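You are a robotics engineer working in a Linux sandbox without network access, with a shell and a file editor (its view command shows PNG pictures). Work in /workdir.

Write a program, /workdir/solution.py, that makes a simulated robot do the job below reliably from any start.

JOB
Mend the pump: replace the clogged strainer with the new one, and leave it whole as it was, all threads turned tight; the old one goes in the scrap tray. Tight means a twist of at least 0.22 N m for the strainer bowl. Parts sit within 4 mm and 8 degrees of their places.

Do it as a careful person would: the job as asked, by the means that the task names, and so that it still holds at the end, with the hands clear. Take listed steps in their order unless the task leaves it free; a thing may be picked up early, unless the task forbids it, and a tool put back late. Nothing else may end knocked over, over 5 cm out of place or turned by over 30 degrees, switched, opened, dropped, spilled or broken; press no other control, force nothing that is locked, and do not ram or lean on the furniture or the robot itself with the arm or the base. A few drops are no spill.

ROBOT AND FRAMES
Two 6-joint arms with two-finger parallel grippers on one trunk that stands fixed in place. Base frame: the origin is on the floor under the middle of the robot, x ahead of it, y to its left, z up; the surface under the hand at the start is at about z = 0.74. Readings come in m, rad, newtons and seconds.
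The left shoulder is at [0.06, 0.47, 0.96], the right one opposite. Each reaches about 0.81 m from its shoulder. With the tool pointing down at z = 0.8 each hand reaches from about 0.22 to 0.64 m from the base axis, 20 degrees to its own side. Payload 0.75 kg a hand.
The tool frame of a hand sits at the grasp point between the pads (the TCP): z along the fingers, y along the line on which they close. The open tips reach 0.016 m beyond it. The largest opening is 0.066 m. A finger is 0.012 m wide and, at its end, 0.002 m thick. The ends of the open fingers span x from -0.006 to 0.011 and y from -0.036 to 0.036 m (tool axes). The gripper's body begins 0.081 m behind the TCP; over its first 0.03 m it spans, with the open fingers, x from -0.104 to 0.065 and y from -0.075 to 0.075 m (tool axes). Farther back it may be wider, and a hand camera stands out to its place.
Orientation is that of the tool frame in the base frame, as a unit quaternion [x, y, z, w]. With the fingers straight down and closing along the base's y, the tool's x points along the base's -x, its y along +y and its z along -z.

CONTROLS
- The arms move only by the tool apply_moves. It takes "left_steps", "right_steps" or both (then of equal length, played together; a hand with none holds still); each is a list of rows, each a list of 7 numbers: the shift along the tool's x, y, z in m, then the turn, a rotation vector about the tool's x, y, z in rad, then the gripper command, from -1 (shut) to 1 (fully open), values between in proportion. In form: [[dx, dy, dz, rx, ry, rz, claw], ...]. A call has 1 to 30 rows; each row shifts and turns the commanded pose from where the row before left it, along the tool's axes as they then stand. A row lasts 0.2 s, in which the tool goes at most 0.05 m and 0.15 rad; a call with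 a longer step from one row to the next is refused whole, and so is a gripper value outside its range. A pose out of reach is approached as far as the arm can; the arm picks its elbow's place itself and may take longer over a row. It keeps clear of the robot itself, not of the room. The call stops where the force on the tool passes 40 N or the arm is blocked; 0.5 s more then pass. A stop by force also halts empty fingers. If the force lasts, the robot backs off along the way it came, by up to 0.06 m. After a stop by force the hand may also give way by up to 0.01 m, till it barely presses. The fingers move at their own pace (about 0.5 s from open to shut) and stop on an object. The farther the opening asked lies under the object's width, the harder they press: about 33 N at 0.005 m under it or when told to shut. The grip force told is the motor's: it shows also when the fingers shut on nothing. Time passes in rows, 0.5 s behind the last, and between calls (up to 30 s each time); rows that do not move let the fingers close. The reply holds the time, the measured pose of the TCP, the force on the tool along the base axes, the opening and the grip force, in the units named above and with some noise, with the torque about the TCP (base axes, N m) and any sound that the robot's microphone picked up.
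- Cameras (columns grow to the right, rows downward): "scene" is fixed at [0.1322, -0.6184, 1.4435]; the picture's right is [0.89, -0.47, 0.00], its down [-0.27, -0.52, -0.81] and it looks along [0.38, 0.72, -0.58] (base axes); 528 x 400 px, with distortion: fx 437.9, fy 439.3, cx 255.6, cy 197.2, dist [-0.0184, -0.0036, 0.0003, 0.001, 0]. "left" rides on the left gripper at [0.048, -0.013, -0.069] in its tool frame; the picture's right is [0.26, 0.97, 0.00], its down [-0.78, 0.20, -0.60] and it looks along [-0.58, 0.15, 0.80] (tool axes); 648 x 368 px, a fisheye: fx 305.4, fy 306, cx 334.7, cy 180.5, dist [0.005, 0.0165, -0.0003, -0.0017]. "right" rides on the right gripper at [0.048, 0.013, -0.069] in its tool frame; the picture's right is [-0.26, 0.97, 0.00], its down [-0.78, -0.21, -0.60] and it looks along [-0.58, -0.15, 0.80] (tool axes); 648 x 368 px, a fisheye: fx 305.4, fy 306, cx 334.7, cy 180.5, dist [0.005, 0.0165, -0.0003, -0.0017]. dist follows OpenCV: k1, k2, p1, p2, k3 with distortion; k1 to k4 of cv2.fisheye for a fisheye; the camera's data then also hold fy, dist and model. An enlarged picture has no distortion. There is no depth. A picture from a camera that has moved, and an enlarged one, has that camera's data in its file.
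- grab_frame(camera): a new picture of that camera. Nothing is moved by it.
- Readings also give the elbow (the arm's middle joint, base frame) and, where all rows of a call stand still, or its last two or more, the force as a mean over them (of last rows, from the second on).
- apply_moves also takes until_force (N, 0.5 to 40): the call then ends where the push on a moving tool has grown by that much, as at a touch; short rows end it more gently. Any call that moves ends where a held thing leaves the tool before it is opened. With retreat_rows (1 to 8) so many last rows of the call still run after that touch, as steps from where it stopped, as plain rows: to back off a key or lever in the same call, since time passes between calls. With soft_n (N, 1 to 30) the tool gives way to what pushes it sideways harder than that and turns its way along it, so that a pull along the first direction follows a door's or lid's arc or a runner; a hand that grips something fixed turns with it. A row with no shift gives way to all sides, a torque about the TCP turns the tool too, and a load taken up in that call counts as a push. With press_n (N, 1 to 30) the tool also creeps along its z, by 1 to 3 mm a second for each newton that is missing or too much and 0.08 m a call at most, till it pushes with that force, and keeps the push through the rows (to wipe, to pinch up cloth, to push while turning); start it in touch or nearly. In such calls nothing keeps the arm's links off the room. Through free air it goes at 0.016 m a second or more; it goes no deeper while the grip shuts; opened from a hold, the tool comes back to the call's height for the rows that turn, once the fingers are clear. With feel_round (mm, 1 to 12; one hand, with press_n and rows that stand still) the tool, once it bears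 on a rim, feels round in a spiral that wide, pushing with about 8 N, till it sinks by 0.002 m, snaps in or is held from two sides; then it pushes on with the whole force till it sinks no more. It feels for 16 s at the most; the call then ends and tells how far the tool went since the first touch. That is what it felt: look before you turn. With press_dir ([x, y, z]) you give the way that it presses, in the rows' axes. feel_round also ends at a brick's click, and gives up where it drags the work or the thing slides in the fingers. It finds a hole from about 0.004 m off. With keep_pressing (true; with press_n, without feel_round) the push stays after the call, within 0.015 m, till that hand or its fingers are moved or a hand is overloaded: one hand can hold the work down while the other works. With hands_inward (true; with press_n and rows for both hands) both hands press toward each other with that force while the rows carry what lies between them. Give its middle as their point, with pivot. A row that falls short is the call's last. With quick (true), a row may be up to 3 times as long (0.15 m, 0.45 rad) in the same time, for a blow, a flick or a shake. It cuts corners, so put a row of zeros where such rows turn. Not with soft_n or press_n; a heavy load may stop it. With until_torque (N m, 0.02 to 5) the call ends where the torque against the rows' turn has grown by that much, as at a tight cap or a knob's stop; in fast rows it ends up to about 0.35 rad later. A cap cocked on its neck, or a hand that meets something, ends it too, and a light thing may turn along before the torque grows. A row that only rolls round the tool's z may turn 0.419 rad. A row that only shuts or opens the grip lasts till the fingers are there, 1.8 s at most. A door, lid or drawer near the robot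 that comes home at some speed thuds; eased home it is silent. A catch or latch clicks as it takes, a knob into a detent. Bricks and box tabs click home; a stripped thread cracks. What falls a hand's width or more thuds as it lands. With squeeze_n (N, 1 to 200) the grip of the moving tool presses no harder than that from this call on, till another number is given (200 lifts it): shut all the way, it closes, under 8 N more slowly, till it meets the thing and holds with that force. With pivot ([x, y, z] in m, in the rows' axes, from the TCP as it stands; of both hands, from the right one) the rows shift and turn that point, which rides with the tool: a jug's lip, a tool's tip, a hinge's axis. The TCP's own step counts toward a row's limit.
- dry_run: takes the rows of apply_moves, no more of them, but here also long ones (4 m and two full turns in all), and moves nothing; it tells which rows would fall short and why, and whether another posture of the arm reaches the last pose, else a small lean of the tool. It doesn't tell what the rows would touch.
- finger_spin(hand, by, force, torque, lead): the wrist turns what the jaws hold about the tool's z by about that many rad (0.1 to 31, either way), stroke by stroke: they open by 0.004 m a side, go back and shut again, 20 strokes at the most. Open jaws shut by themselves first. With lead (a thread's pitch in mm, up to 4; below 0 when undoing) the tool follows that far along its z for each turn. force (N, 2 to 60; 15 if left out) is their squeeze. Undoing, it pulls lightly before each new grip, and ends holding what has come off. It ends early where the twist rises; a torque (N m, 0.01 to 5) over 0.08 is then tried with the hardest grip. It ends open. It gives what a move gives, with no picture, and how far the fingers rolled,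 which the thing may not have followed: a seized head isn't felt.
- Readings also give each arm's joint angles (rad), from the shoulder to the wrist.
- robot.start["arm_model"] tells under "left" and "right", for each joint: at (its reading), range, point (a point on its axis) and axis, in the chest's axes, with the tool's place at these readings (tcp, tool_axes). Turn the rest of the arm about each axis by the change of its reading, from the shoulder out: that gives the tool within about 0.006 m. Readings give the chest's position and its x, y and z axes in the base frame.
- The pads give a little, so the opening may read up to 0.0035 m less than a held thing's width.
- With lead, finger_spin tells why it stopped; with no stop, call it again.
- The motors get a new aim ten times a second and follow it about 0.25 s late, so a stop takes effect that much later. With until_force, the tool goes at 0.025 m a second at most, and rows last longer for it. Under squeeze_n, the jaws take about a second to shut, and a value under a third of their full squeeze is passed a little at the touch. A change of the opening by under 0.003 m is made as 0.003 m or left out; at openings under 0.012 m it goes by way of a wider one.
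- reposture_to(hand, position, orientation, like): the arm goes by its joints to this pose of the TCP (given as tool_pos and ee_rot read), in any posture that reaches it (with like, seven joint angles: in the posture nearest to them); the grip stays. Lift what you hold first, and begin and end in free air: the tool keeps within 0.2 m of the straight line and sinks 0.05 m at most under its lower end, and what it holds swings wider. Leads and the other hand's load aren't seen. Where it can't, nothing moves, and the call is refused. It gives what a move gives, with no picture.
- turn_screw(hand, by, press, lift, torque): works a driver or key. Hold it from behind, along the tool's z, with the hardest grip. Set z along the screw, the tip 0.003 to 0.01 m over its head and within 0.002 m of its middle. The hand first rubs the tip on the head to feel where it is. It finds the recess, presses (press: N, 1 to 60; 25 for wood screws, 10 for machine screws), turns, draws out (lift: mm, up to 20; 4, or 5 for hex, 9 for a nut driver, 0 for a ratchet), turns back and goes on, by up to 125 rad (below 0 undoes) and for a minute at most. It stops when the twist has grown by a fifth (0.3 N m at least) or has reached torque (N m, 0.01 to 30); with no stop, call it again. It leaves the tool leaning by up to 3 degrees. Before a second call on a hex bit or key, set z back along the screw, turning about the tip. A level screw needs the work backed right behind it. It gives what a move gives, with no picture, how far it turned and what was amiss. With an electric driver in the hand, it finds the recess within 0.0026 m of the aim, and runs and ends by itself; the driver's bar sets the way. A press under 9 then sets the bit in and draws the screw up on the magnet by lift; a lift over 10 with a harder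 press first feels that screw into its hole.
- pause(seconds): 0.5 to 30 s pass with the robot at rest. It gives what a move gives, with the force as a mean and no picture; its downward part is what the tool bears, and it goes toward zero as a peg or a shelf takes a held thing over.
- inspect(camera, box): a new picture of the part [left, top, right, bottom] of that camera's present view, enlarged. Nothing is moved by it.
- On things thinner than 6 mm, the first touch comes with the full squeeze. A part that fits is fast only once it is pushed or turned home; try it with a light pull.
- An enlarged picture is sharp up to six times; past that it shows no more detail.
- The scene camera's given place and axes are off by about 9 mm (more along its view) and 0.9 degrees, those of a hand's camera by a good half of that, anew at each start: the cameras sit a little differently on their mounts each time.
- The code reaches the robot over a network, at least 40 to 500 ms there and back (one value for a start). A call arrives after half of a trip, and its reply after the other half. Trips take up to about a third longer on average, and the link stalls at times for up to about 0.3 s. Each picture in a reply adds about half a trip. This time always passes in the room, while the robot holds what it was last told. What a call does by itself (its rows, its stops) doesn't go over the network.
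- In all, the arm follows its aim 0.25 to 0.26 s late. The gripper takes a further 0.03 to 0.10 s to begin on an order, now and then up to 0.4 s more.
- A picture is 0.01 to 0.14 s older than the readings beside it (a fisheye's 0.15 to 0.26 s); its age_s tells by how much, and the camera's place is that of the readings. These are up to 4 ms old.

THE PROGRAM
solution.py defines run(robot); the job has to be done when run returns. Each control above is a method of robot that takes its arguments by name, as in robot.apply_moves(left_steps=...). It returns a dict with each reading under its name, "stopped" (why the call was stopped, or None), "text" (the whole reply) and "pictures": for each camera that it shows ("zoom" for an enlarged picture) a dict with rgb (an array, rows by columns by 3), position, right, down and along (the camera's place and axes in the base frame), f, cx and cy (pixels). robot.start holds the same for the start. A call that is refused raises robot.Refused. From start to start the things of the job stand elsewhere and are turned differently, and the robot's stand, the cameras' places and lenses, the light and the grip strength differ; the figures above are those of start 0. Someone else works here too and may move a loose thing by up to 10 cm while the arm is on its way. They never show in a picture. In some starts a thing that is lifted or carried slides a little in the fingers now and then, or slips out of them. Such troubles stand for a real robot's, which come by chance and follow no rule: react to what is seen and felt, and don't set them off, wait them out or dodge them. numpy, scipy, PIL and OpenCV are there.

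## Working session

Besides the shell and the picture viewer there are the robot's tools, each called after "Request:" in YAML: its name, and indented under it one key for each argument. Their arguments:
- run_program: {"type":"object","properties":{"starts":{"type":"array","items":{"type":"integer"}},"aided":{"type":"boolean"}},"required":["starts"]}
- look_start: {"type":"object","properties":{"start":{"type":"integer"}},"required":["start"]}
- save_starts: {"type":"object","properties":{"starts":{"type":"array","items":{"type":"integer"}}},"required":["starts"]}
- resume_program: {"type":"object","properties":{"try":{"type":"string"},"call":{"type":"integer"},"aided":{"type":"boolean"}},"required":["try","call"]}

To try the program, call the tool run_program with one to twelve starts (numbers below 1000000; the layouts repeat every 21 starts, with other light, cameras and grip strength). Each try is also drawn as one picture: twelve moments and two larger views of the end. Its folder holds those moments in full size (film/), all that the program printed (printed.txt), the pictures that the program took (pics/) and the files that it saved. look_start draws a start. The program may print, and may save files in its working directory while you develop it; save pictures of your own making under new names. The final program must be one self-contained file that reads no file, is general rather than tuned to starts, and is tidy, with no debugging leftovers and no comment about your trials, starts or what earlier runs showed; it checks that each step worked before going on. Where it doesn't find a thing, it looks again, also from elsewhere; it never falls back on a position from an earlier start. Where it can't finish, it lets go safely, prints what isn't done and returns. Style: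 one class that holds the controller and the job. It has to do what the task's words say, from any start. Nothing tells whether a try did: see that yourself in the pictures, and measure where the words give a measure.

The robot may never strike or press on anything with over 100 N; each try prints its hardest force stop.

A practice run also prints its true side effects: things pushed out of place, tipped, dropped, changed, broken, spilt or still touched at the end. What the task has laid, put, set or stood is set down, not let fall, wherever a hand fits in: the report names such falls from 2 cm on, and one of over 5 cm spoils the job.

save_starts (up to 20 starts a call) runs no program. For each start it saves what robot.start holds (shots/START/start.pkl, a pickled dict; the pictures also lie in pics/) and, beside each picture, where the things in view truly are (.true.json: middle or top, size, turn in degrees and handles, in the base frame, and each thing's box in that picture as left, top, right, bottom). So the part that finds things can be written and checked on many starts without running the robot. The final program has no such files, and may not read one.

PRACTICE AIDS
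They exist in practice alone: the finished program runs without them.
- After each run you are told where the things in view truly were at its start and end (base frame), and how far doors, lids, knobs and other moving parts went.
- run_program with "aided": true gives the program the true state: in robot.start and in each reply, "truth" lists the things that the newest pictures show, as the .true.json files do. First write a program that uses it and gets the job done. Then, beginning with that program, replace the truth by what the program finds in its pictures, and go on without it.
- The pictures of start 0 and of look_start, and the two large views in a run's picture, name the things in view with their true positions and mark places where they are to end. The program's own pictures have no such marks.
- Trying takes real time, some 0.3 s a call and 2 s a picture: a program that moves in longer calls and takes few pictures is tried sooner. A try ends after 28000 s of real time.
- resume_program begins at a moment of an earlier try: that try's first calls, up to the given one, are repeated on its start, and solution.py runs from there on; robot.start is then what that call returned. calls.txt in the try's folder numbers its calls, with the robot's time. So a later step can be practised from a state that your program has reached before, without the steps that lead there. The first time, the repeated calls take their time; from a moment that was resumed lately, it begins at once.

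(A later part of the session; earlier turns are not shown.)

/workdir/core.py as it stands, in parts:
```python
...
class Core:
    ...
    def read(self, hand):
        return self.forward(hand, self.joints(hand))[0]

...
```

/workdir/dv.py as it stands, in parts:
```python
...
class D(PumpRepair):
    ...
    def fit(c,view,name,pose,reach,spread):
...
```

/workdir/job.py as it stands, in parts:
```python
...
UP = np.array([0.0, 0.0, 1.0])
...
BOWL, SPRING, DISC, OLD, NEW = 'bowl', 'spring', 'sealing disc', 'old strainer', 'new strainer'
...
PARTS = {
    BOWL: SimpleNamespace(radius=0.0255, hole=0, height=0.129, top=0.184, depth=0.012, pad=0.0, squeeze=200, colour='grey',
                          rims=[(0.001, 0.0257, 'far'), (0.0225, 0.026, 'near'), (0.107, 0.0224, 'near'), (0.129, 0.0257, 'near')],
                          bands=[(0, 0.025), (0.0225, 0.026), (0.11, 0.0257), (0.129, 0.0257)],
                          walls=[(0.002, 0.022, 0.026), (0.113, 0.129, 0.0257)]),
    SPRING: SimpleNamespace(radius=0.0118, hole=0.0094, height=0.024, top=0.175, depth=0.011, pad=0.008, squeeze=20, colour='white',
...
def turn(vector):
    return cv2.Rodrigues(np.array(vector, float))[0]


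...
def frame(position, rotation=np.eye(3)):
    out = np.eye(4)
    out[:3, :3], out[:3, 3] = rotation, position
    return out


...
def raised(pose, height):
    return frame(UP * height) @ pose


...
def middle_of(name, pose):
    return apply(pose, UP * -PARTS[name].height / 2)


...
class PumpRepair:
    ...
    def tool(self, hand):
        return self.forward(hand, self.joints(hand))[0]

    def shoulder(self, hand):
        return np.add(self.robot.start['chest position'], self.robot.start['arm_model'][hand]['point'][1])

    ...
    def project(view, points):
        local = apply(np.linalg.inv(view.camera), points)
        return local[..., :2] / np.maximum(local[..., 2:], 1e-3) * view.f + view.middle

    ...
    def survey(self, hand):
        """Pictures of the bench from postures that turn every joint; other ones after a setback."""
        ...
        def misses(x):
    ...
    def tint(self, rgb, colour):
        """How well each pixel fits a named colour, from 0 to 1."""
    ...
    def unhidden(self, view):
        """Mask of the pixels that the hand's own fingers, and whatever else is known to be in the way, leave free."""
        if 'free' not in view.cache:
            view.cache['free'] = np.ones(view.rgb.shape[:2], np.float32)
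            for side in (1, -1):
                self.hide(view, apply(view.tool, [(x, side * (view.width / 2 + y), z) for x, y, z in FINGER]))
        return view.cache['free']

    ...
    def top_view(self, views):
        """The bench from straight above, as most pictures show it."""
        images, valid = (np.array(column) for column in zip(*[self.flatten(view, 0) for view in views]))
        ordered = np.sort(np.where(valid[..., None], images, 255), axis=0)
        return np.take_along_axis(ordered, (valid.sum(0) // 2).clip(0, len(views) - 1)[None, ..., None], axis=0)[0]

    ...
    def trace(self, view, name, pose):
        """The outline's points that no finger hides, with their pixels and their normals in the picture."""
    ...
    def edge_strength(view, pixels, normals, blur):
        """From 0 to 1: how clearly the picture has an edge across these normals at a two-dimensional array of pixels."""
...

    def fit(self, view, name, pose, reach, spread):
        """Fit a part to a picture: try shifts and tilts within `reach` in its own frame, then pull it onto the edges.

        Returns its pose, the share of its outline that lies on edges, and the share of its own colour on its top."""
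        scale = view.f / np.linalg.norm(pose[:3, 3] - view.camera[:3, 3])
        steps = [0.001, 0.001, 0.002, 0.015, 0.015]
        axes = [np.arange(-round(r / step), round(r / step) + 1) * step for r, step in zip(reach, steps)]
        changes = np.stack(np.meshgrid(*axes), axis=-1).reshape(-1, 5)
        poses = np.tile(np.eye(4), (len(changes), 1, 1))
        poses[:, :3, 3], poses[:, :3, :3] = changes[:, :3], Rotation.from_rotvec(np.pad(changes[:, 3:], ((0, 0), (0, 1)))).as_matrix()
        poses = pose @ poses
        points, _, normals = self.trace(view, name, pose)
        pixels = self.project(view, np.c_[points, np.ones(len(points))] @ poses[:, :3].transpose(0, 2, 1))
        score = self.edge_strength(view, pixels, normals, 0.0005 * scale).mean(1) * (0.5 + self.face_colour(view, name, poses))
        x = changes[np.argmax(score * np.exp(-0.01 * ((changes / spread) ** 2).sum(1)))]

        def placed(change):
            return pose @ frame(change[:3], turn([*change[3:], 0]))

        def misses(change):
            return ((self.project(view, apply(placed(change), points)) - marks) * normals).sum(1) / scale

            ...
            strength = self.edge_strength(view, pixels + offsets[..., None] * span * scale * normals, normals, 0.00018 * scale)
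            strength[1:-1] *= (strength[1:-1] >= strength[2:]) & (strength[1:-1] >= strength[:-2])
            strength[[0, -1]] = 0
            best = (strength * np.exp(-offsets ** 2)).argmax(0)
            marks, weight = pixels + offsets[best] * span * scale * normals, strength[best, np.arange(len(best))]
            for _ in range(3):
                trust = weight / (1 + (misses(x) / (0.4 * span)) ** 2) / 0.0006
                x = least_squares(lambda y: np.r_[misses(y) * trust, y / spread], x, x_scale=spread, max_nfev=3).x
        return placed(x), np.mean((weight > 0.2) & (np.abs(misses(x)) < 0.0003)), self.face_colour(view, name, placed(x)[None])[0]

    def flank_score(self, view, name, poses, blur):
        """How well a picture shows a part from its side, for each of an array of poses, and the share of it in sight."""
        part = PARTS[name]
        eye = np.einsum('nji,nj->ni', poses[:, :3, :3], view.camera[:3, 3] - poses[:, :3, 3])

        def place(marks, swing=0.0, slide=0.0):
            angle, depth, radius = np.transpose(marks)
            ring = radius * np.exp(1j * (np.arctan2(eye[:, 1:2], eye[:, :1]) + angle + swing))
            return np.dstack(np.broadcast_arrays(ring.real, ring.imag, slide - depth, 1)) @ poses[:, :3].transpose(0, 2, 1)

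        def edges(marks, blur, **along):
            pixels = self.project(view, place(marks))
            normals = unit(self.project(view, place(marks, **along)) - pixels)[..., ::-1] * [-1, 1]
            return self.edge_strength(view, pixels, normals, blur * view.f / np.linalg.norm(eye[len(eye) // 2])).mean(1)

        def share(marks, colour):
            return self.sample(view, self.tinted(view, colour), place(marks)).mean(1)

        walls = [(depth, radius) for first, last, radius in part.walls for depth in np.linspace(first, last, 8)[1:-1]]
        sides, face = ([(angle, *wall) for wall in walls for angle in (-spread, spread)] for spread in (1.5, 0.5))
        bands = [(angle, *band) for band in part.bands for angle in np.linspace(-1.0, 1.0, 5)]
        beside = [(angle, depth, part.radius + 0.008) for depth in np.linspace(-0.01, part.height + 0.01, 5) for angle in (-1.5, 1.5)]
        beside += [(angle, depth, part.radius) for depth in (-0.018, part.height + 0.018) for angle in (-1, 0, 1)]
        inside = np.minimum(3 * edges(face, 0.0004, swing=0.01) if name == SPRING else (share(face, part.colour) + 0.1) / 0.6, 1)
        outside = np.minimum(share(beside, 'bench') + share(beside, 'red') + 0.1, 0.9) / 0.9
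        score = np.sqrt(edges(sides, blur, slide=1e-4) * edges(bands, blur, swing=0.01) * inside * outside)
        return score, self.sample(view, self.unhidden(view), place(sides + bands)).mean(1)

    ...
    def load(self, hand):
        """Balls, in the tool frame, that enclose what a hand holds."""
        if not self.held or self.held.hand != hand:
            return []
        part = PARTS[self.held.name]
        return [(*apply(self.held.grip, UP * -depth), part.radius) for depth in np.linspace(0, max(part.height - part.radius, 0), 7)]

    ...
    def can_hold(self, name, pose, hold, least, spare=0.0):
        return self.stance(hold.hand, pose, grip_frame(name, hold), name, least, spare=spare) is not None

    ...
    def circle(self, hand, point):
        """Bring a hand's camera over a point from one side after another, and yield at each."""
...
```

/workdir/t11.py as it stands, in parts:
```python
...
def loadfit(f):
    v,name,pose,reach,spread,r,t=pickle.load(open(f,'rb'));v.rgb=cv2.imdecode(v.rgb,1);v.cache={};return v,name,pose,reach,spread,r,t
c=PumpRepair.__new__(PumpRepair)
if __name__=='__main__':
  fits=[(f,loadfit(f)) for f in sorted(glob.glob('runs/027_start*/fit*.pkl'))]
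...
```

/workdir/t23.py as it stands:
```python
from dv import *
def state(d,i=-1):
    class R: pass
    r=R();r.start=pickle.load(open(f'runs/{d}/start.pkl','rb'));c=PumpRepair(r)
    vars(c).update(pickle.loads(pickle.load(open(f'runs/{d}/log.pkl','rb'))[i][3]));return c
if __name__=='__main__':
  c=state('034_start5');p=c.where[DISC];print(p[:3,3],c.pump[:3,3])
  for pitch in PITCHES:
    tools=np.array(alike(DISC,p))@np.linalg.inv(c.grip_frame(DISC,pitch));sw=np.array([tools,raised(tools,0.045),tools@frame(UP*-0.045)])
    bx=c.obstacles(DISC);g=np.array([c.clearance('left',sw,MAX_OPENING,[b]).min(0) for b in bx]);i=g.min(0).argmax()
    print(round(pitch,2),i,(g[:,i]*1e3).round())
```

View /workdir/pics/a.png

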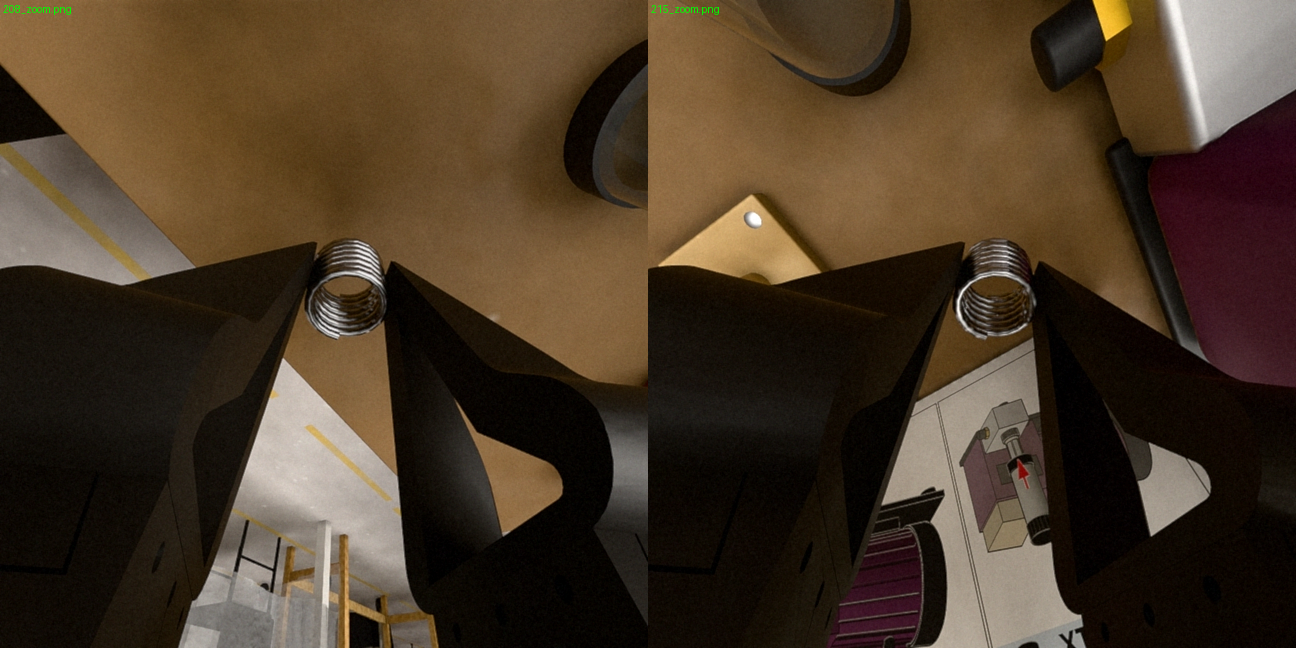

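```bash
cd /workdir && cat > t38.py <<'E'
from t23 import *
import json,glob
d='055_start49'
c=state(d)
print(c.table_tint)
for n in ['188','208','215']:
    im=cv2.imread(f'runs/{d}/pics/{n}_zoom.png')[...,::-1]
    t=c.tint(im,'bench')
    L=np.log(im.astype(np.float32)+6)
    for (x,y) in [(350,200),(300,150),(400,180),(350,100),(450,280)]:
        p=L[y-8:y+8,x-8:x+8].mean((0,1));print(n,x,y,round(p[0]-p[1],2),round(p[2]-p[1],2),im[y,x],t[y-8:y+8,x-8:x+8].mean().round(2))
st,views,*_=pickle.load(open(f'runs/{d}/survey.pkl','rb'))
for v in views: v.rgb=cv2.imdecode(v.rgb,1)
for hand in SIDE:
    im=PumpRepair.top_view(c,[v for v in views if v.hand==hand]);L=np.log(im+6.)
    m=c.bare&(im.max(-1)<250);print(hand,np.median((L[...,0]-L[...,1])[m]),np.median((L[...,2]-L[...,1])[m]))
E
python3 t38.py
```

```text
(np.float64(0.2616450986687857), np.float64(-0.41050405311261473))
188 350 200 0.44 -1.0 [20 11  0] 0.03
188 300 150 0.3 -0.53 [114  82  44] 0.99
188 400 180 0.31 -0.63 [99 70 30] 0.65
188 350 100 0.29 -0.53 [120  87  50] 1.0
188 450 280 0.21 -0.35 [23 16 11] 0.56
208 350 200 0.34 -0.75 [86 58 28] 0.24
208 300 150 0.35 -0.81 [92 64 27] 0.05
208 400 180 0.31 -0.58 [98 71 39] 0.96
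208 350 100 0.32 -0.65 [97 68 33] 0.75
208 450 280 0.27 -0.43 [118  86  54] 1.0
215 350 200 0.3 -0.56 [114  85  43] 1.0
215 300 150 0.29 -0.52 [115  85  50] 1.0
215 400 180 0.29 -0.54 [106  76  44] 1.0
215 350 100 0.28 -0.51 [107  79  45] 1.0
215 450 280 0.31 -0.6 [97 71 35] 0.85
left 0.27193371548364187 -0.4393666597838459
right 0.257412008149025 -0.39167178597582897
```

```bash
cd /workdir && grep -n -B3 -A8 '!!' runs/055_start43/log.txt | cut -c1-170; cat > t39.py <<'E'
from t11 import *
import re
out=[]
for d in sorted(glob.glob('runs/0[45]*_start*')):
    if int(d[5:8])<43: continue
    fs=sorted(glob.glob(d+'/fit*.pkl'),key=lambda f:int(re.findall(r'fit(\d+)',f)[0]));last=None
    for f in fs:
        v,name,pose,reach,spread,r,t=pickle.load(open(f,'rb'))
        key=v.tool.tobytes()
        if key==last: continue
        last=key
        if t is None: continue
        e=(r[0][:3,3]-np.r_[t['centre'][:2],t['foot_top_z'][1]])*1e3
        kind='hand' if reach[4]>0 else 'stand' if reach[3]==0 else 'lie'
        out.append((f,name,kind,v.hand,r[0][:3,3],e,r[1],r[2],t['tilt'],(np.linalg.inv(pose)@r[0])[:3,3]*1e3,np.degrees(np.arccos(-v.tool[2,2]))))
pickle.dump(out,open('fits_index.pkl','wb'))
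for name in PARTS:
  for kind in('hand','stand','lie'):
    o=[x for x in out if x[1]==name and x[2]==kind]
    if o: print(name,kind,len(o),'ez pct',np.percentile([x[5][2] for x in o],[0,2,10,50,90,98,100]),'dz',np.percentile([x[9][2] for x in o],[0,2,10,50,90,98,100]))
E
python3 t39.py
```

```text
70-    top spring [434.7  452.13 764.  ] 0.65 n=1
71-[329] t=820 pick spring Hold(hand='left', pitch=0.6, at_foot=False)
72-    fit#25 spring q=0.61 c=0.43 d=[ 8.8  4.6 -7.6] [0. 0.] true[ 6.6 -3.3 -7.6] tilt 0
73:  !! call 335 t=842.4 apply_moves stopped in row 10 (left hand): the force on the tool passed its limit at 51 N (the readings are from after the stop); the commanded p
74-Setback: the left hand was stopped: stopped in row 10 (left hand): the force on the tool passed its limit at 51 N (the readings are from after the stop); the commanded
75-[336] t=843 recover 
76-[338] t=846 refit spring
77-[338] t=846 locate spring left
78-    top spring [435.7  453.13 764.  ] 0.65 n=1
79-[343] t=863 pick spring Hold(hand='left', pitch=0.6, at_foot=False)
80-    fit#26 spring q=0.62 c=0.46 d=[-1.6  1.  -0.6] [0. 0.] true[-3.2 -0.2 -0.6] tilt 0
81-[351] t=887 put [0.384, 0.44, 0.764] bench
bowl hand 173 ez pct [-47.7  -37.16 -31.19  -1.07   1.27   2.79  22.3 ] dz [-7.22 -5.69 -1.34 -0.06  1.3   5.97  7.61]
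bowl stand 218 ez pct [-2.54 -1.9  -1.24  0.32  1.76  2.44  2.98] dz [-1.7  -1.38 -0.55  0.2   1.03  1.91  2.65]
bowl lie 67 ez pct [-71.72 -70.45 -56.33 -33.05 -29.41 -29.02 -28.95] dz [-6.32 -5.74 -4.43 -0.48  1.95  7.46  8.28]
spring hand 107 ez pct [-18.16  -6.12  -3.79  -1.77   0.82   2.59   5.14] dz [-7.73 -4.64 -2.88 -0.33  1.68  3.83  5.15]
spring stand 150 ez pct [-7.57 -5.04 -3.2  -0.68  1.3   2.66  3.39] dz [-7.57 -5.   -3.13 -0.83  0.52  1.79  2.82]
spring lie 3 ez pct [-18.76 -18.69 -18.42 -17.07 -15.8  -15.55 -15.48] dz [-2.52 -2.38 -1.84  0.9   1.78  1.96  2.  ]
sealing disc hand 108 ez pct [-3.24 -2.74 -2.03 -0.08  1.52  2.41  2.77] dz [-3.84 -0.62 -0.31 -0.06  0.48  0.69  0.89]
sealing disc stand 150 ez pct [-4.95 -2.36 -1.78  0.19  1.45  2.39  2.7 ] dz [-7.3  -2.01 -0.91 -0.17  0.96  1.5   2.19]
old strainer hand 66 ez pct [-4.6  -3.22 -2.28 -0.16  1.72  3.11  3.93] dz [-8.34 -6.21 -0.45  0.21  0.78  0.98  1.16]
old strainer stand 138 ez pct [-3.86 -2.7  -1.75  0.02  2.    3.05  3.82] dz [-3.86 -2.7  -1.43 -0.08  1.36  2.65  3.82]
new strainer hand 96 ez pct [-4.57 -3.13 -2.58 -0.33  0.9   3.08  3.86] dz [-4.38 -3.12 -2.02 -0.11  0.68  1.43  5.01]
new strainer stand 112 ez pct [-3.2  -2.96 -2.08  0.41  2.17  3.14  3.39] dz [-8.15 -7.37 -5.27  0.04  1.21  3.11  3.39]
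new strainer lie 2 ez pct [-22.1  -22.01 -21.65 -19.85 -18.05 -17.69 -17.6 ] dz [-0.83 -0.81 -0.75 -0.46 -0.17 -0.11 -0.09]
```

```bash
cd /workdir && cat > t40.py <<'E'
from t11 import *
from multiprocessing import Pool
idx=pickle.load(open('fits_index.pkl','rb'))
def run_of(f): return f.split('/')[1]
def ref(x):
    R=[y for y in idx if run_of(y[0])==run_of(x[0]) and y[3]==x[3] and y[1]!=SPRING and y[2]=='stand' and y[6]>0.8 and y[8]==0]
    if not R: return None
    w=np.array([np.exp(-np.linalg.norm(y[4]-x[4])/0.03) for y in R]);return w@np.array([y[5] for y in R])/w.sum()
class V(PumpRepair):
    k=0;g=1.15;wq=0
    def halo(s,view,name,poses,points,normals,scale):
        part=PARTS[name];outer=np.hypot(*points.T[:2])>part.radius-0.001
        wide=points[outer]*s.g+UP*(s.g-1)*part.height/2
        px=s.project(view,np.c_[wide,np.ones(len(wide))]@poses[:,:3].transpose(0,2,1))
        return s.edge_strength(view,px,normals[outer],0.0005*scale).mean(1)
src=open('job.py').read();i=src.index('    def fit(self');j=src.index('    def flank_score')
code=src[i:j].replace("score = self.edge_strength(view, pixels, normals, 0.0005 * scale).mean(1) *","score = (self.edge_strength(view, pixels, normals, 0.0005 * scale).mean(1)-self.k*self.halo(view,name,poses,points,normals,scale)) *")
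code=code.replace("return placed(x), np.mean((weight > 0.2) & (np.abs(misses(x)) < 0.0003)),","return placed(x), np.mean((weight > 0.2) & (np.abs(misses(x)) < 0.0003))-self.wq*self.halo(view,name,placed(x)[None],points,normals,scale)[0],")
exec('class W(V):\n'+code)
def job_(a):
    x,k,g,wq=a;c=W.__new__(W);c.k,c.g,c.wq=k,g,wq
    v,name,pose,reach,spread,r,t=loadfit(x[0]);o=ref(x)
    if o is None: return None
    if x[2]=='stand': p,q,col=c.fit(v,name,pose,reach,spread);n=0
    else:
        fits=[]
        for slide, tilt in [(0, 0), (0.012, 0), (0.024, 0), (0.007, 0.2), (0.007, -0.2)]:
            fits.append(c.fit(v,name,raised(pose,-slide)@frame(np.zeros(3),turn([0,tilt,0])),reach,spread))
            if fits[-1][1]>0.8-0.25*wq: break
        n=max(range(len(fits)),key=lambda i:fits[i][1]+0.1*(i==0));p,q,col=fits[n]
    mid=middle_of(name,p)*1e3-np.array(t['centre'])*1e3-o
    return x[0],x[2],mid,q,col,n,np.degrees(np.arccos(p[2,2])),t['tilt']
if __name__=='__main__':
  S=[x for x in idx if x[1]==SPRING and x[2]!='lie']
  with Pool(2) as P:
    for k,g,wq in eval(sys.argv[1]):
        R=[r for r in P.map(job_,[(x,k,g,wq) for x in S]) if r]
        for kind in('hand','stand'):
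            o=[r for r in R if r[1]==kind];E=np.array([r[2] for r in o]);m=np.median(E,0);n=np.linalg.norm(E-m,axis=1)
            print(k,g,wq,kind,len(o),'med',m,'err pct',np.percentile(n,[50,75,90,95,98,100]),'>4:',(n>4).sum(),'q',np.percentile([r[3] for r in o],[0,5,50]),'tilt err',np.percentile([abs(r[6]-r[7]) for r in o],[50,90,100]))
        pickle.dump(R,open(f'/tmp/R_{k}_{g}_{wq}.pkl','wb'))
E
time python3 t40.py "[(0,1.15,0),(0.5,1.15,1),(1,1.15,1),(1,1.22,1)]"
```

```text
0 1.15 0 hand 107 med [ 0.57  0.11 -1.8 ] err pct [ 1.45  2.61  4.18  5.82  7.77 12.41] >4: 12 q [0.56 0.76 0.89] tilt err [ 0.59  1.69 12.72]
0 1.15 0 stand 150 med [-0.17  0.25 -0.8 ] err pct [ 1.34  2.67  4.41  5.08  8.29 58.21] >4: 20 q [0.   0.64 0.8 ] tilt err [0.   0.   0.01]
0.5 1.15 1 hand 107 med [ 0.31  0.14 -1.39] err pct [1.34 3.17 4.45 5.24 6.7  7.98] >4: 15 q [0.37 0.51 0.74] tilt err [ 0.54  1.99 11.03]
0.5 1.15 1 stand 150 med [-0.38  0.26 -0.19] err pct [ 1.46  2.6   4.08  4.71  4.93 58.39] >4: 16 q [-0.02  0.43  0.58] tilt err [0.   0.   0.01]
1 1.15 1 hand 107 med [ 0.28  0.23 -1.23] err pct [ 1.55  3.32  4.77  5.89  7.85 10.21] >4: 20 q [0.35 0.53 0.74] tilt err [ 0.53  1.91 12.14]
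1 1.15 1 stand 150 med [-0.45  0.28  0.15] err pct [ 1.46  2.52  4.18  4.98  5.94 57.03] >4: 17 q [-0.03  0.43  0.59] tilt err [0.   0.   0.01]
1 1.22 1 hand 107 med [ 0.31  0.12 -1.52] err pct [1.65 2.71 4.5  5.29 6.7  7.63] >4: 12 q [0.38 0.57 0.75] tilt err [ 0.59  1.51 12.22]
1 1.22 1 stand 150 med [-0.36  0.24 -0.47] err pct [ 1.34  2.58  4.29  4.8   5.5  58.37] >4: 17 q [-0.03  0.46  0.63] tilt err [0.   0.   0.01]
real	1m53.497s
user	3m17.057s
sys	0m14.659s
```

```bash
cd /workdir && cat > t41.py <<'E'
from t40 import *
def full(x,k,g,wq):
    c=W.__new__(W);c.k,c.g,c.wq=k,g,wq
    v,name,pose,reach,spread,r,t=loadfit(x[0])
    if x[2]=='stand': p,q,col=c.fit(v,name,pose,reach,spread)
    else:
        fits=[]
        for slide, tilt in [(0, 0), (0.012, 0), (0.024, 0), (0.007, 0.2), (0.007, -0.2)]:
            fits.append(c.fit(v,name,raised(pose,-slide)@frame(np.zeros(3),turn([0,tilt,0])),reach,spread))
            if fits[-1][1]>0.8-0.25*wq: break
        n=max(range(len(fits)),key=lambda i:fits[i][1]+0.1*(i==0));p,q,col=fits[n]
    im=v.rgb.copy()
    P=c.trace(v,name,p)[1]
    for u in P: cv2.circle(im,tuple(np.round(u*16).astype(int)),30,(0,255,0),-1,cv2.LINE_AA,4)
    return im,P.mean(0),q
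a,b=eval(sys.argv[1])
A={r[0]:r for r in pickle.load(open('/tmp/R_%s_%s_%s.pkl'%a,'rb'))};B={r[0]:r for r in pickle.load(open('/tmp/R_%s_%s_%s.pkl'%b,'rb'))}
D_=sorted([(np.linalg.norm(A[f][2]-B[f][2]),f) for f in A],reverse=True)
print(sum(d>2.5 for d,_ in D_))
ims=[]
for d,f in D_[int(sys.argv[2]):int(sys.argv[2])+12]:
    x=[y for y in idx if y[0]==f][0];o=[full(x,*p) for p in(a,b)];m=o[0][1]
    for (im,_,q),R in zip(o,(A,B)):
        cr=cv2.resize(cv2.getRectSubPix(im,(380,380),tuple(m)),(250,250),interpolation=cv2.INTER_AREA)
        cv2.putText(cr,f'{f[5:]} {q:.2f}',(2,12),0,0.4,(255,255,0));cv2.putText(cr,f'{R[f][2].round(1)} t{R[f][7]}',(2,244),0,0.45,(255,255,0));ims.append(cr)
cv2.imwrite('pics/a.png',np.vstack([np.hstack(ims[i:i+6]) for i in range(0,24,6)])[...,::-1])
E
python3 t41.py "((0,1.15,0),(1,1.22,1))" 0
```

```text
43
```

View /workdir/pics/a.png

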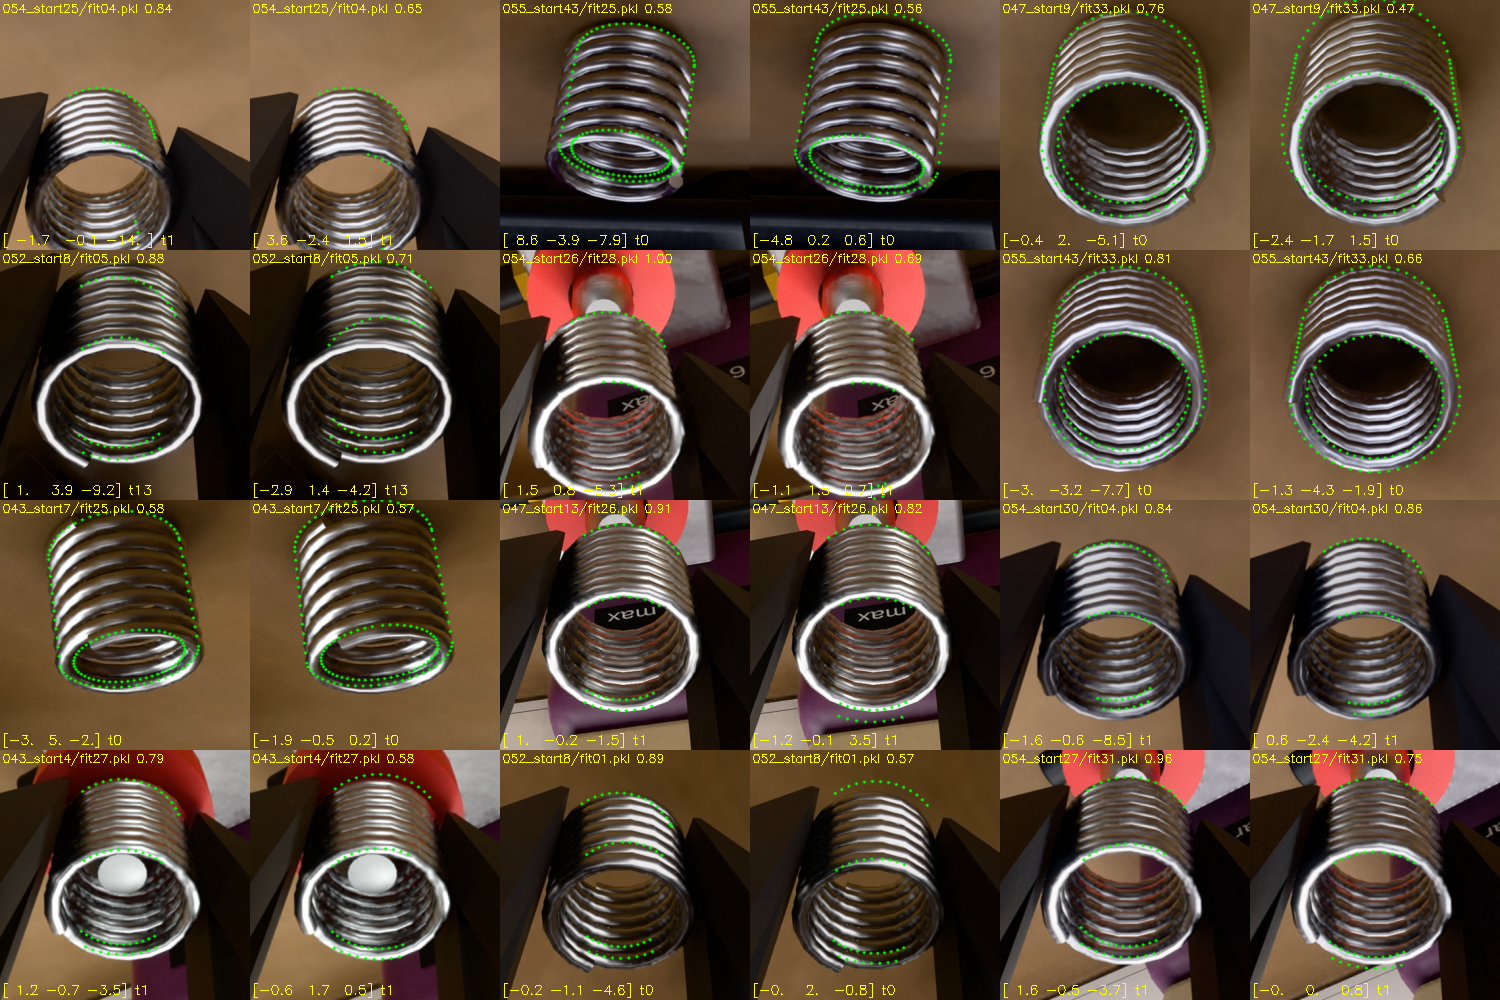

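```bash
cd /workdir && python3 - <<'E'
s=open('t40.py').read()
s=s.replace("x,k,g,wq=a;c=W.__new__(W);c.k,c.g,c.wq=k,g,wq\n    v,name,pose,reach,spread,r,t=loadfit(x[0]);o=ref(x)","x,k,g,wq=a;c=W.__new__(W);c.k,c.g,c.wq=k,g,wq\n    v,name,pose,reach,spread,r,t=prep(c,x);o=ref(x)")
s=s.replace("def job_(a):","""def prep(c,x):
    v,name,pose,reach,spread,r,t=loadfit(x[0])
    if c.g!=1.15:
        if x[2]=='hand': c.unhidden(v)[:]=1
        else: reach=[0.012,0.012,0.002,0,0];spread=[0.01,0.01,0.0015,0.002,0.002]
    return v,name,pose,reach,spread,r,t
def job_(a):""")
open('t40.py','w').write(s)
s=open('t41.py').read()
s=s.replace("=loadfit(x[0])","=prep(c,x)")
open('t41.py','w').write(s)
E
python3 t40.py "[(0,1.2,0),(0.4,1.2,0.5),(0.7,1.2,0.7)]"; python3 t41.py "((0,1.15,0),(0.4,1.2,0.5))" 0
```

```text
0 1.2 0 hand 107 med [ 0.34 -0.15 -1.41] err pct [1.51 2.93 3.92 4.76 5.6  6.35] >4: 10 q [0.6  0.66 0.75] tilt err [ 0.61  1.85 11.94]
0 1.2 0 stand 150 med [-0.24  0.25 -0.13] err pct [ 1.07  1.86  4.04  4.5   4.93 56.32] >4: 16 q [0.   0.64 0.79] tilt err [0.   0.   0.01]
0.4 1.2 0.5 hand 107 med [ 0.24 -0.08 -1.15] err pct [1.27 2.38 3.43 3.99 5.55 6.04] >4: 6 q [0.43 0.56 0.66] tilt err [ 0.61  1.82 11.94]
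0.4 1.2 0.5 stand 150 med [-0.26  0.25 -0.12] err pct [ 1.07  1.9   4.12  4.52  4.94 56.34] >4: 17 q [-0.01  0.55  0.71] tilt err [0.   0.   0.01]
0.7 1.2 0.7 hand 107 med [ 0.14 -0.05 -1.02] err pct [1.16 2.25 3.38 4.19 4.79 6.15] >4: 9 q [0.43 0.53 0.63] tilt err [0.61 1.72 9.65]
0.7 1.2 0.7 stand 150 med [-0.32  0.25 -0.1 ] err pct [ 1.05  1.94  4.11  4.53  4.96 56.39] >4: 17 q [-0.02  0.5   0.67] tilt err [0.   0.   0.01]
59
```

View /workdir/pics/a.png

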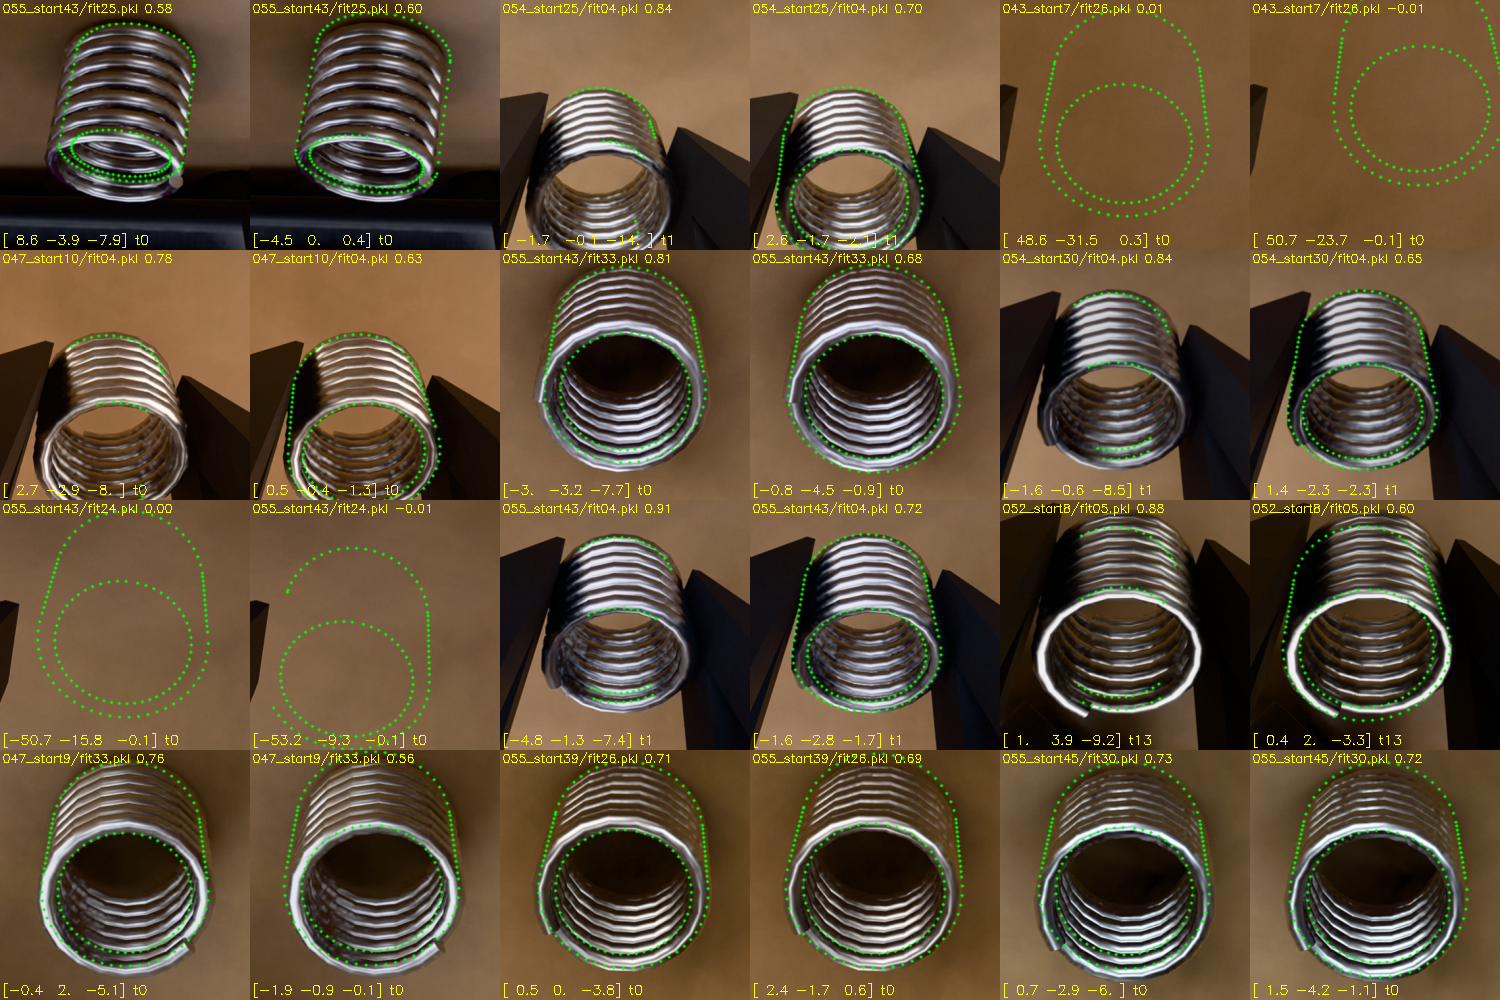

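```bash
cd /workdir && python3 t41.py "((0,1.2,0),(0.7,1.2,0.7))" 0; python3 - <<'E'
import pickle,collections
for k in ['0_1.15_0','0_1.2_0','0.7_1.2_0.7']:
    R=pickle.load(open(f'/tmp/R_{k}.pkl','rb'));print(k,collections.Counter(r[5] for r in R if r[1]=='hand'))
E
```

```text
18
0_1.15_0 Counter({0: 92, 1: 9, 4: 4, 2: 2})
0_1.2_0 Counter({0: 102, 4: 4, 1: 1})
0.7_1.2_0.7 Counter({0: 104, 1: 1, 3: 1, 4: 1})
```

View /workdir/pics/a.png

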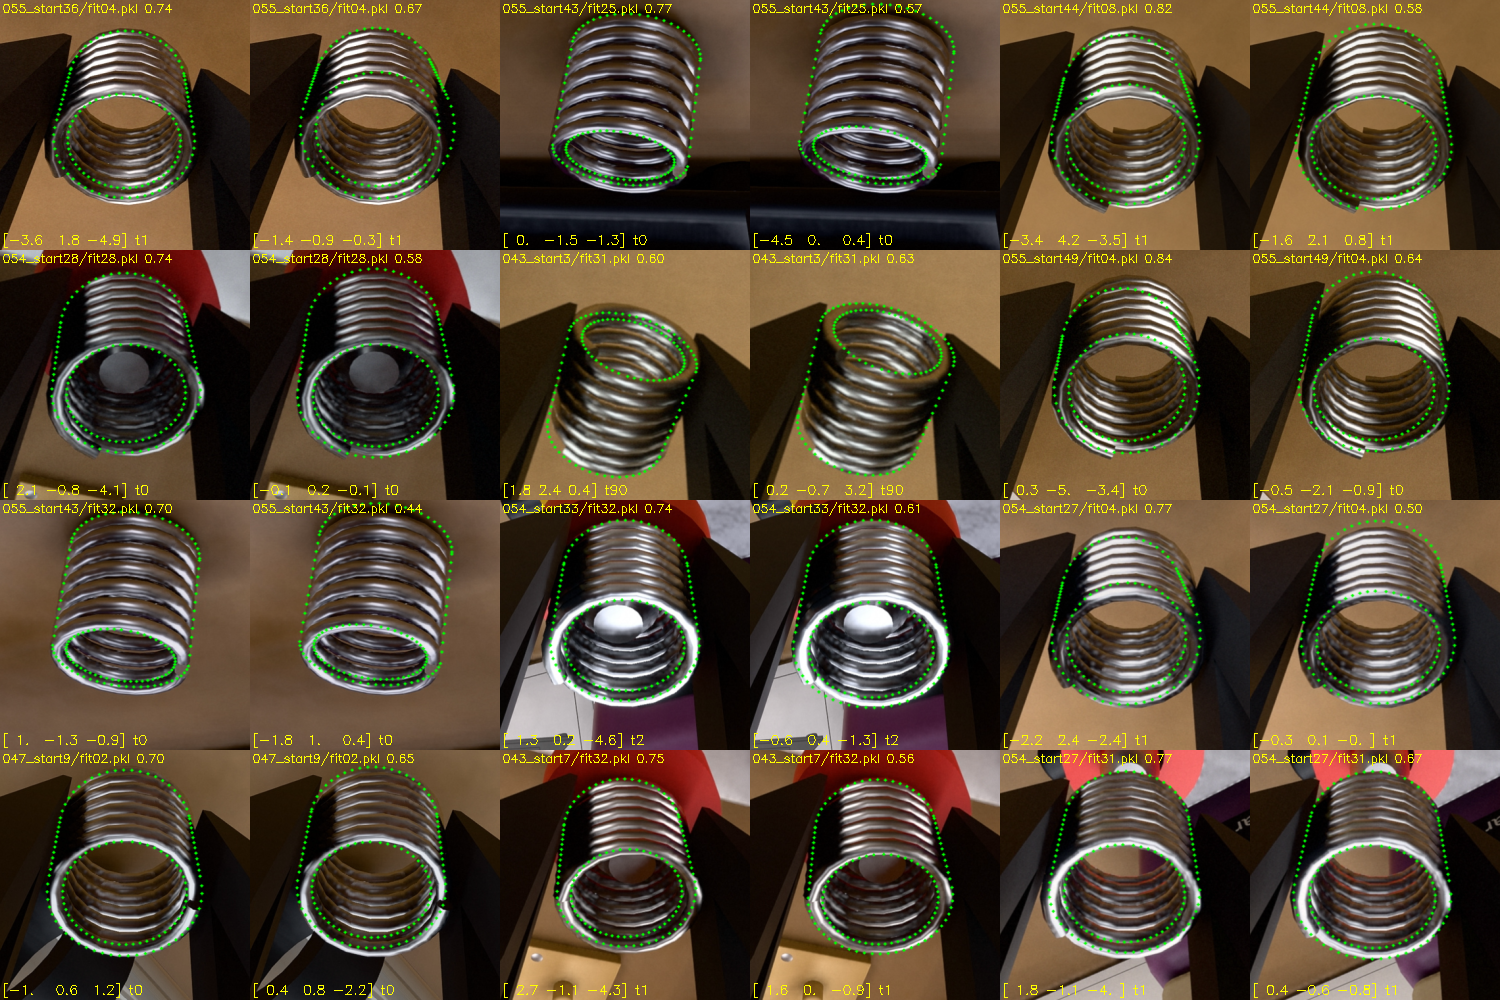

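```bash
cd /workdir && cat > t42.py <<'E'
from t40 import *
def job2(a):
    x,k=a;c=W.__new__(W);c.k,c.g,c.wq=k,1.2,0
    v,name,pose,reach,spread,r,t=prep(c,x);o=ref(x);out=[]
    for slide, tilt in [(0, 0), (0.012, 0), (0.024, 0), (0.007, 0.2), (0.007, -0.2)]:
        p,q,col=c.fit(v,name,raised(pose,-slide)@frame(np.zeros(3),turn([0,tilt,0])),reach,spread)
        pts,_,nr=c.trace(v,name,p);h=c.halo(v,name,p[None],pts,nr,v.f/np.linalg.norm(p[:3,3]-v.camera[:3,3]))[0]
        out.append((*(middle_of(name,p)*1e3-np.array(t['centre'])*1e3-o),q,h,np.degrees(np.arccos(p[2,2]))-t['tilt'],t['tilt']))
    return x[0],np.array(out)
if __name__=='__main__':
  S=[x for x in idx if x[1]==SPRING and x[2]=='hand']
  with Pool(2) as P:
    for k in (0,0.5):
        R=P.map(job2,[(x,k) for x in S]);A=np.array([r[1] for r in R])
        for wq in (0,0.5,1):
          for b in (0.1,0.15,0.2):
            n=(A[...,3]-wq*A[...,4]+b*(np.arange(5)==0)).argmax(1);E=A[np.arange(len(A)),n];e=np.linalg.norm(E[:,:3]-np.median(E[:,:3],0),axis=1)
            print(k,wq,b,np.bincount(n,minlength=5),np.percentile(e,[50,75,90,95,100]),'false tilt',((abs(E[:,5])>5)&(E[:,6]<5)).sum(),'missed',((abs(E[:,5])>5)&(E[:,6]>=5)).sum())
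        np.set_printoptions(precision=2)
        for r in R:
            if 4<r[1][0,6]<30: print(r[0],'\n',r[1])
        np.set_printoptions(precision=1)
E
python3 t42.py
```

```text
0 0 0.1 [102   1   0   0   4] [1.51 2.93 3.92 4.76 6.35] false tilt 4 missed 2
0 0 0.15 [106   1   0   0   0] [1.48 2.84 3.73 4.51 6.34] false tilt 0 missed 2
0 0 0.2 [106   1   0   0   0] [1.48 2.84 3.73 4.51 6.34] false tilt 0 missed 2
0 0.5 0.1 [106   1   0   0   0] [1.48 2.84 3.73 4.51 6.34] false tilt 0 missed 2
0 0.5 0.15 [106   1   0   0   0] [1.48 2.84 3.73 4.51 6.34] false tilt 0 missed 2
0 0.5 0.2 [106   1   0   0   0] [1.48 2.84 3.73 4.51 6.34] false tilt 0 missed 2
0 1 0.1 [105   1   0   1   0] [1.48 2.84 3.73 4.51 6.34] false tilt 0 missed 1
0 1 0.15 [105   1   0   1   0] [1.48 2.84 3.73 4.51 6.34] false tilt 0 missed 1
0 1 0.2 [106   1   0   0   0] [1.48 2.84 3.73 4.51 6.34] false tilt 0 missed 2
runs/052_start8/fit05.pkl 
 [[  0.42   1.99  -3.34   0.72   0.23 -11.94  13.  ]
 [  1.49   3.91  -8.68   0.56   0.38 -12.82  13.  ]
 [  0.77   4.73 -23.47   0.49   0.32 -12.05  13.  ]
 [ -0.31   1.43  -4.96   0.73   0.17  -2.91  13.  ]
 [  2.64   5.39  -5.91   0.6    0.28  -0.53  13.  ]]
runs/055_start49/fit09.pkl 
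 [[  1.97  -0.1   -1.68   0.74   0.3   -9.82  11.  ]
 [  3.99   1.62  -7.53   0.73   0.3  -10.36  11.  ]
 [  1.15  -1.02 -25.85   0.6    0.2  -10.15  11.  ]
 [  0.85  -0.08  -3.04   0.77   0.15   0.36  11.  ]
 [  6.02   1.14  -4.63   0.68   0.22   0.49  11.  ]]
0.5 0 0.1 [103   2   0   0   2] [1.2 2.4 3.3 3.9 6.2] false tilt 2 missed 2
0.5 0 0.15 [106   1   0   0   0] [1.2 2.4 3.4 3.7 6.2] false tilt 0 missed 2
0.5 0 0.2 [106   1   0   0   0] [1.2 2.4 3.4 3.7 6.2] false tilt 0 missed 2
0.5 0.5 0.1 [103   2   0   1   1] [1.2 2.4 3.4 4.  6.2] false tilt 1 missed 1
0.5 0.5 0.15 [106   1   0   0   0] [1.2 2.4 3.4 3.7 6.2] false tilt 0 missed 2
0.5 0.5 0.2 [106   1   0   0   0] [1.2 2.4 3.4 3.7 6.2] false tilt 0 missed 2
0.5 1 0.1 [103   2   0   1   1] [1.2 2.4 3.4 4.  6.2] false tilt 1 missed 1
0.5 1 0.15 [105   1   0   1   0] [1.2 2.4 3.4 3.7 6.2] false tilt 0 missed 1
0.5 1 0.2 [106   1   0   0   0] [1.2 2.4 3.4 3.7 6.2] false tilt 0 missed 2
runs/052_start8/fit05.pkl 
 [[  0.42   1.99  -3.34   0.72   0.23 -11.94  13.  ]
 [  0.95   3.82  -8.88   0.71   0.37 -11.69  13.  ]
 [ -0.03   3.94 -23.73   0.52   0.27 -12.52  13.  ]
 [ -0.53   1.3   -4.73   0.74   0.16  -2.41  13.  ]
 [  3.22   5.91  -6.24   0.51   0.23  -0.4   13.  ]]
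runs/055_start49/fit09.pkl 
 [[  1.89  -0.1   -1.61   0.73   0.3   -9.46  11.  ]
 [  3.99  -0.03  -7.75   0.7    0.24  -9.49  11.  ]
 [  1.15  -1.02 -25.85   0.6    0.2  -10.15  11.  ]
 [  0.85  -0.08  -3.04   0.77   0.15   0.36  11.  ]
 [  6.06   0.01  -6.17   0.67   0.27  -0.36  11.  ]]
```

```bash
cd /workdir && cat > t43.py <<'E'
from t23 import *
c=state('055_start49');name=DISC;part=PARTS[name];hold=c.held.hold
cells, room = GRID[::8, ::8].reshape(-1, 2), c.room(c.bare & ~c.tray)[::8, ::8].ravel()
away = {other: np.linalg.norm(cells - pose[:2, 3], axis=1) for other, pose in [*c.where.items(), ('pump', c.pump)] if other != name}
apart = np.min(list(away.values()), axis=0);size=part.radius
for r,a,back in [(0.022,0.04,0.08),(0.01,0.03,0.08)]:
  u=(room>size+r)&(apart>size+a)&((cells - c.pump[:2, 3]) @ c.pump[:2, 0] < back)&(np.linalg.norm(cells-c.shoulder('left')[:2],axis=1)<REACH)
  for least,spare in [(0.007,0.12),(0.007,0),(0.001,0.12),(0.001,0),(-0.004,0)]:
    ok=[cell.round(2).tolist() for cell in cells[u] if c.can_hold(name,frame([*cell,0.752]),hold,least,spare)]
    print(r,a,least,spare,u.sum(),len(ok),ok[:7])
E
python3 t43.py
```

```text
0.022 0.04 0.007 0.12 50 0 []
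0.022 0.04 0.007 0 50 0 []
0.022 0.04 0.001 0.12 50 0 []
0.022 0.04 0.001 0 50 5 [[0.27, 0.02], [0.27, 0.04], [0.27, 0.15], [0.27, 0.17], [0.27, 0.18]]
0.022 0.04 -0.004 0 50 8 [[0.27, 0.02], [0.27, 0.04], [0.27, 0.15], [0.27, 0.17], [0.27, 0.18], [0.27, 0.2], [0.27, 0.22]]
0.01 0.03 0.007 0.12 106 3 [[0.29, -0.04], [0.29, 0.02], [0.3, 0.04]]
0.01 0.03 0.007 0 106 4 [[0.29, -0.04], [0.29, 0.02], [0.29, 0.04], [0.3, 0.04]]
0.01 0.03 0.001 0.12 106 8 [[0.29, -0.04], [0.29, 0.02], [0.29, 0.04], [0.29, 0.17], [0.29, 0.22], [0.3, 0.04], [0.32, 0.06]]
0.01 0.03 0.001 0 106 17 [[0.27, -0.02], [0.27, -0.01], [0.27, 0.01], [0.27, 0.02], [0.27, 0.04], [0.27, 0.15], [0.27, 0.17]]
0.01 0.03 -0.004 0 106 24 [[0.27, -0.02], [0.27, -0.01], [0.27, 0.01], [0.27, 0.02], [0.27, 0.04], [0.27, 0.15], [0.27, 0.17]]
```

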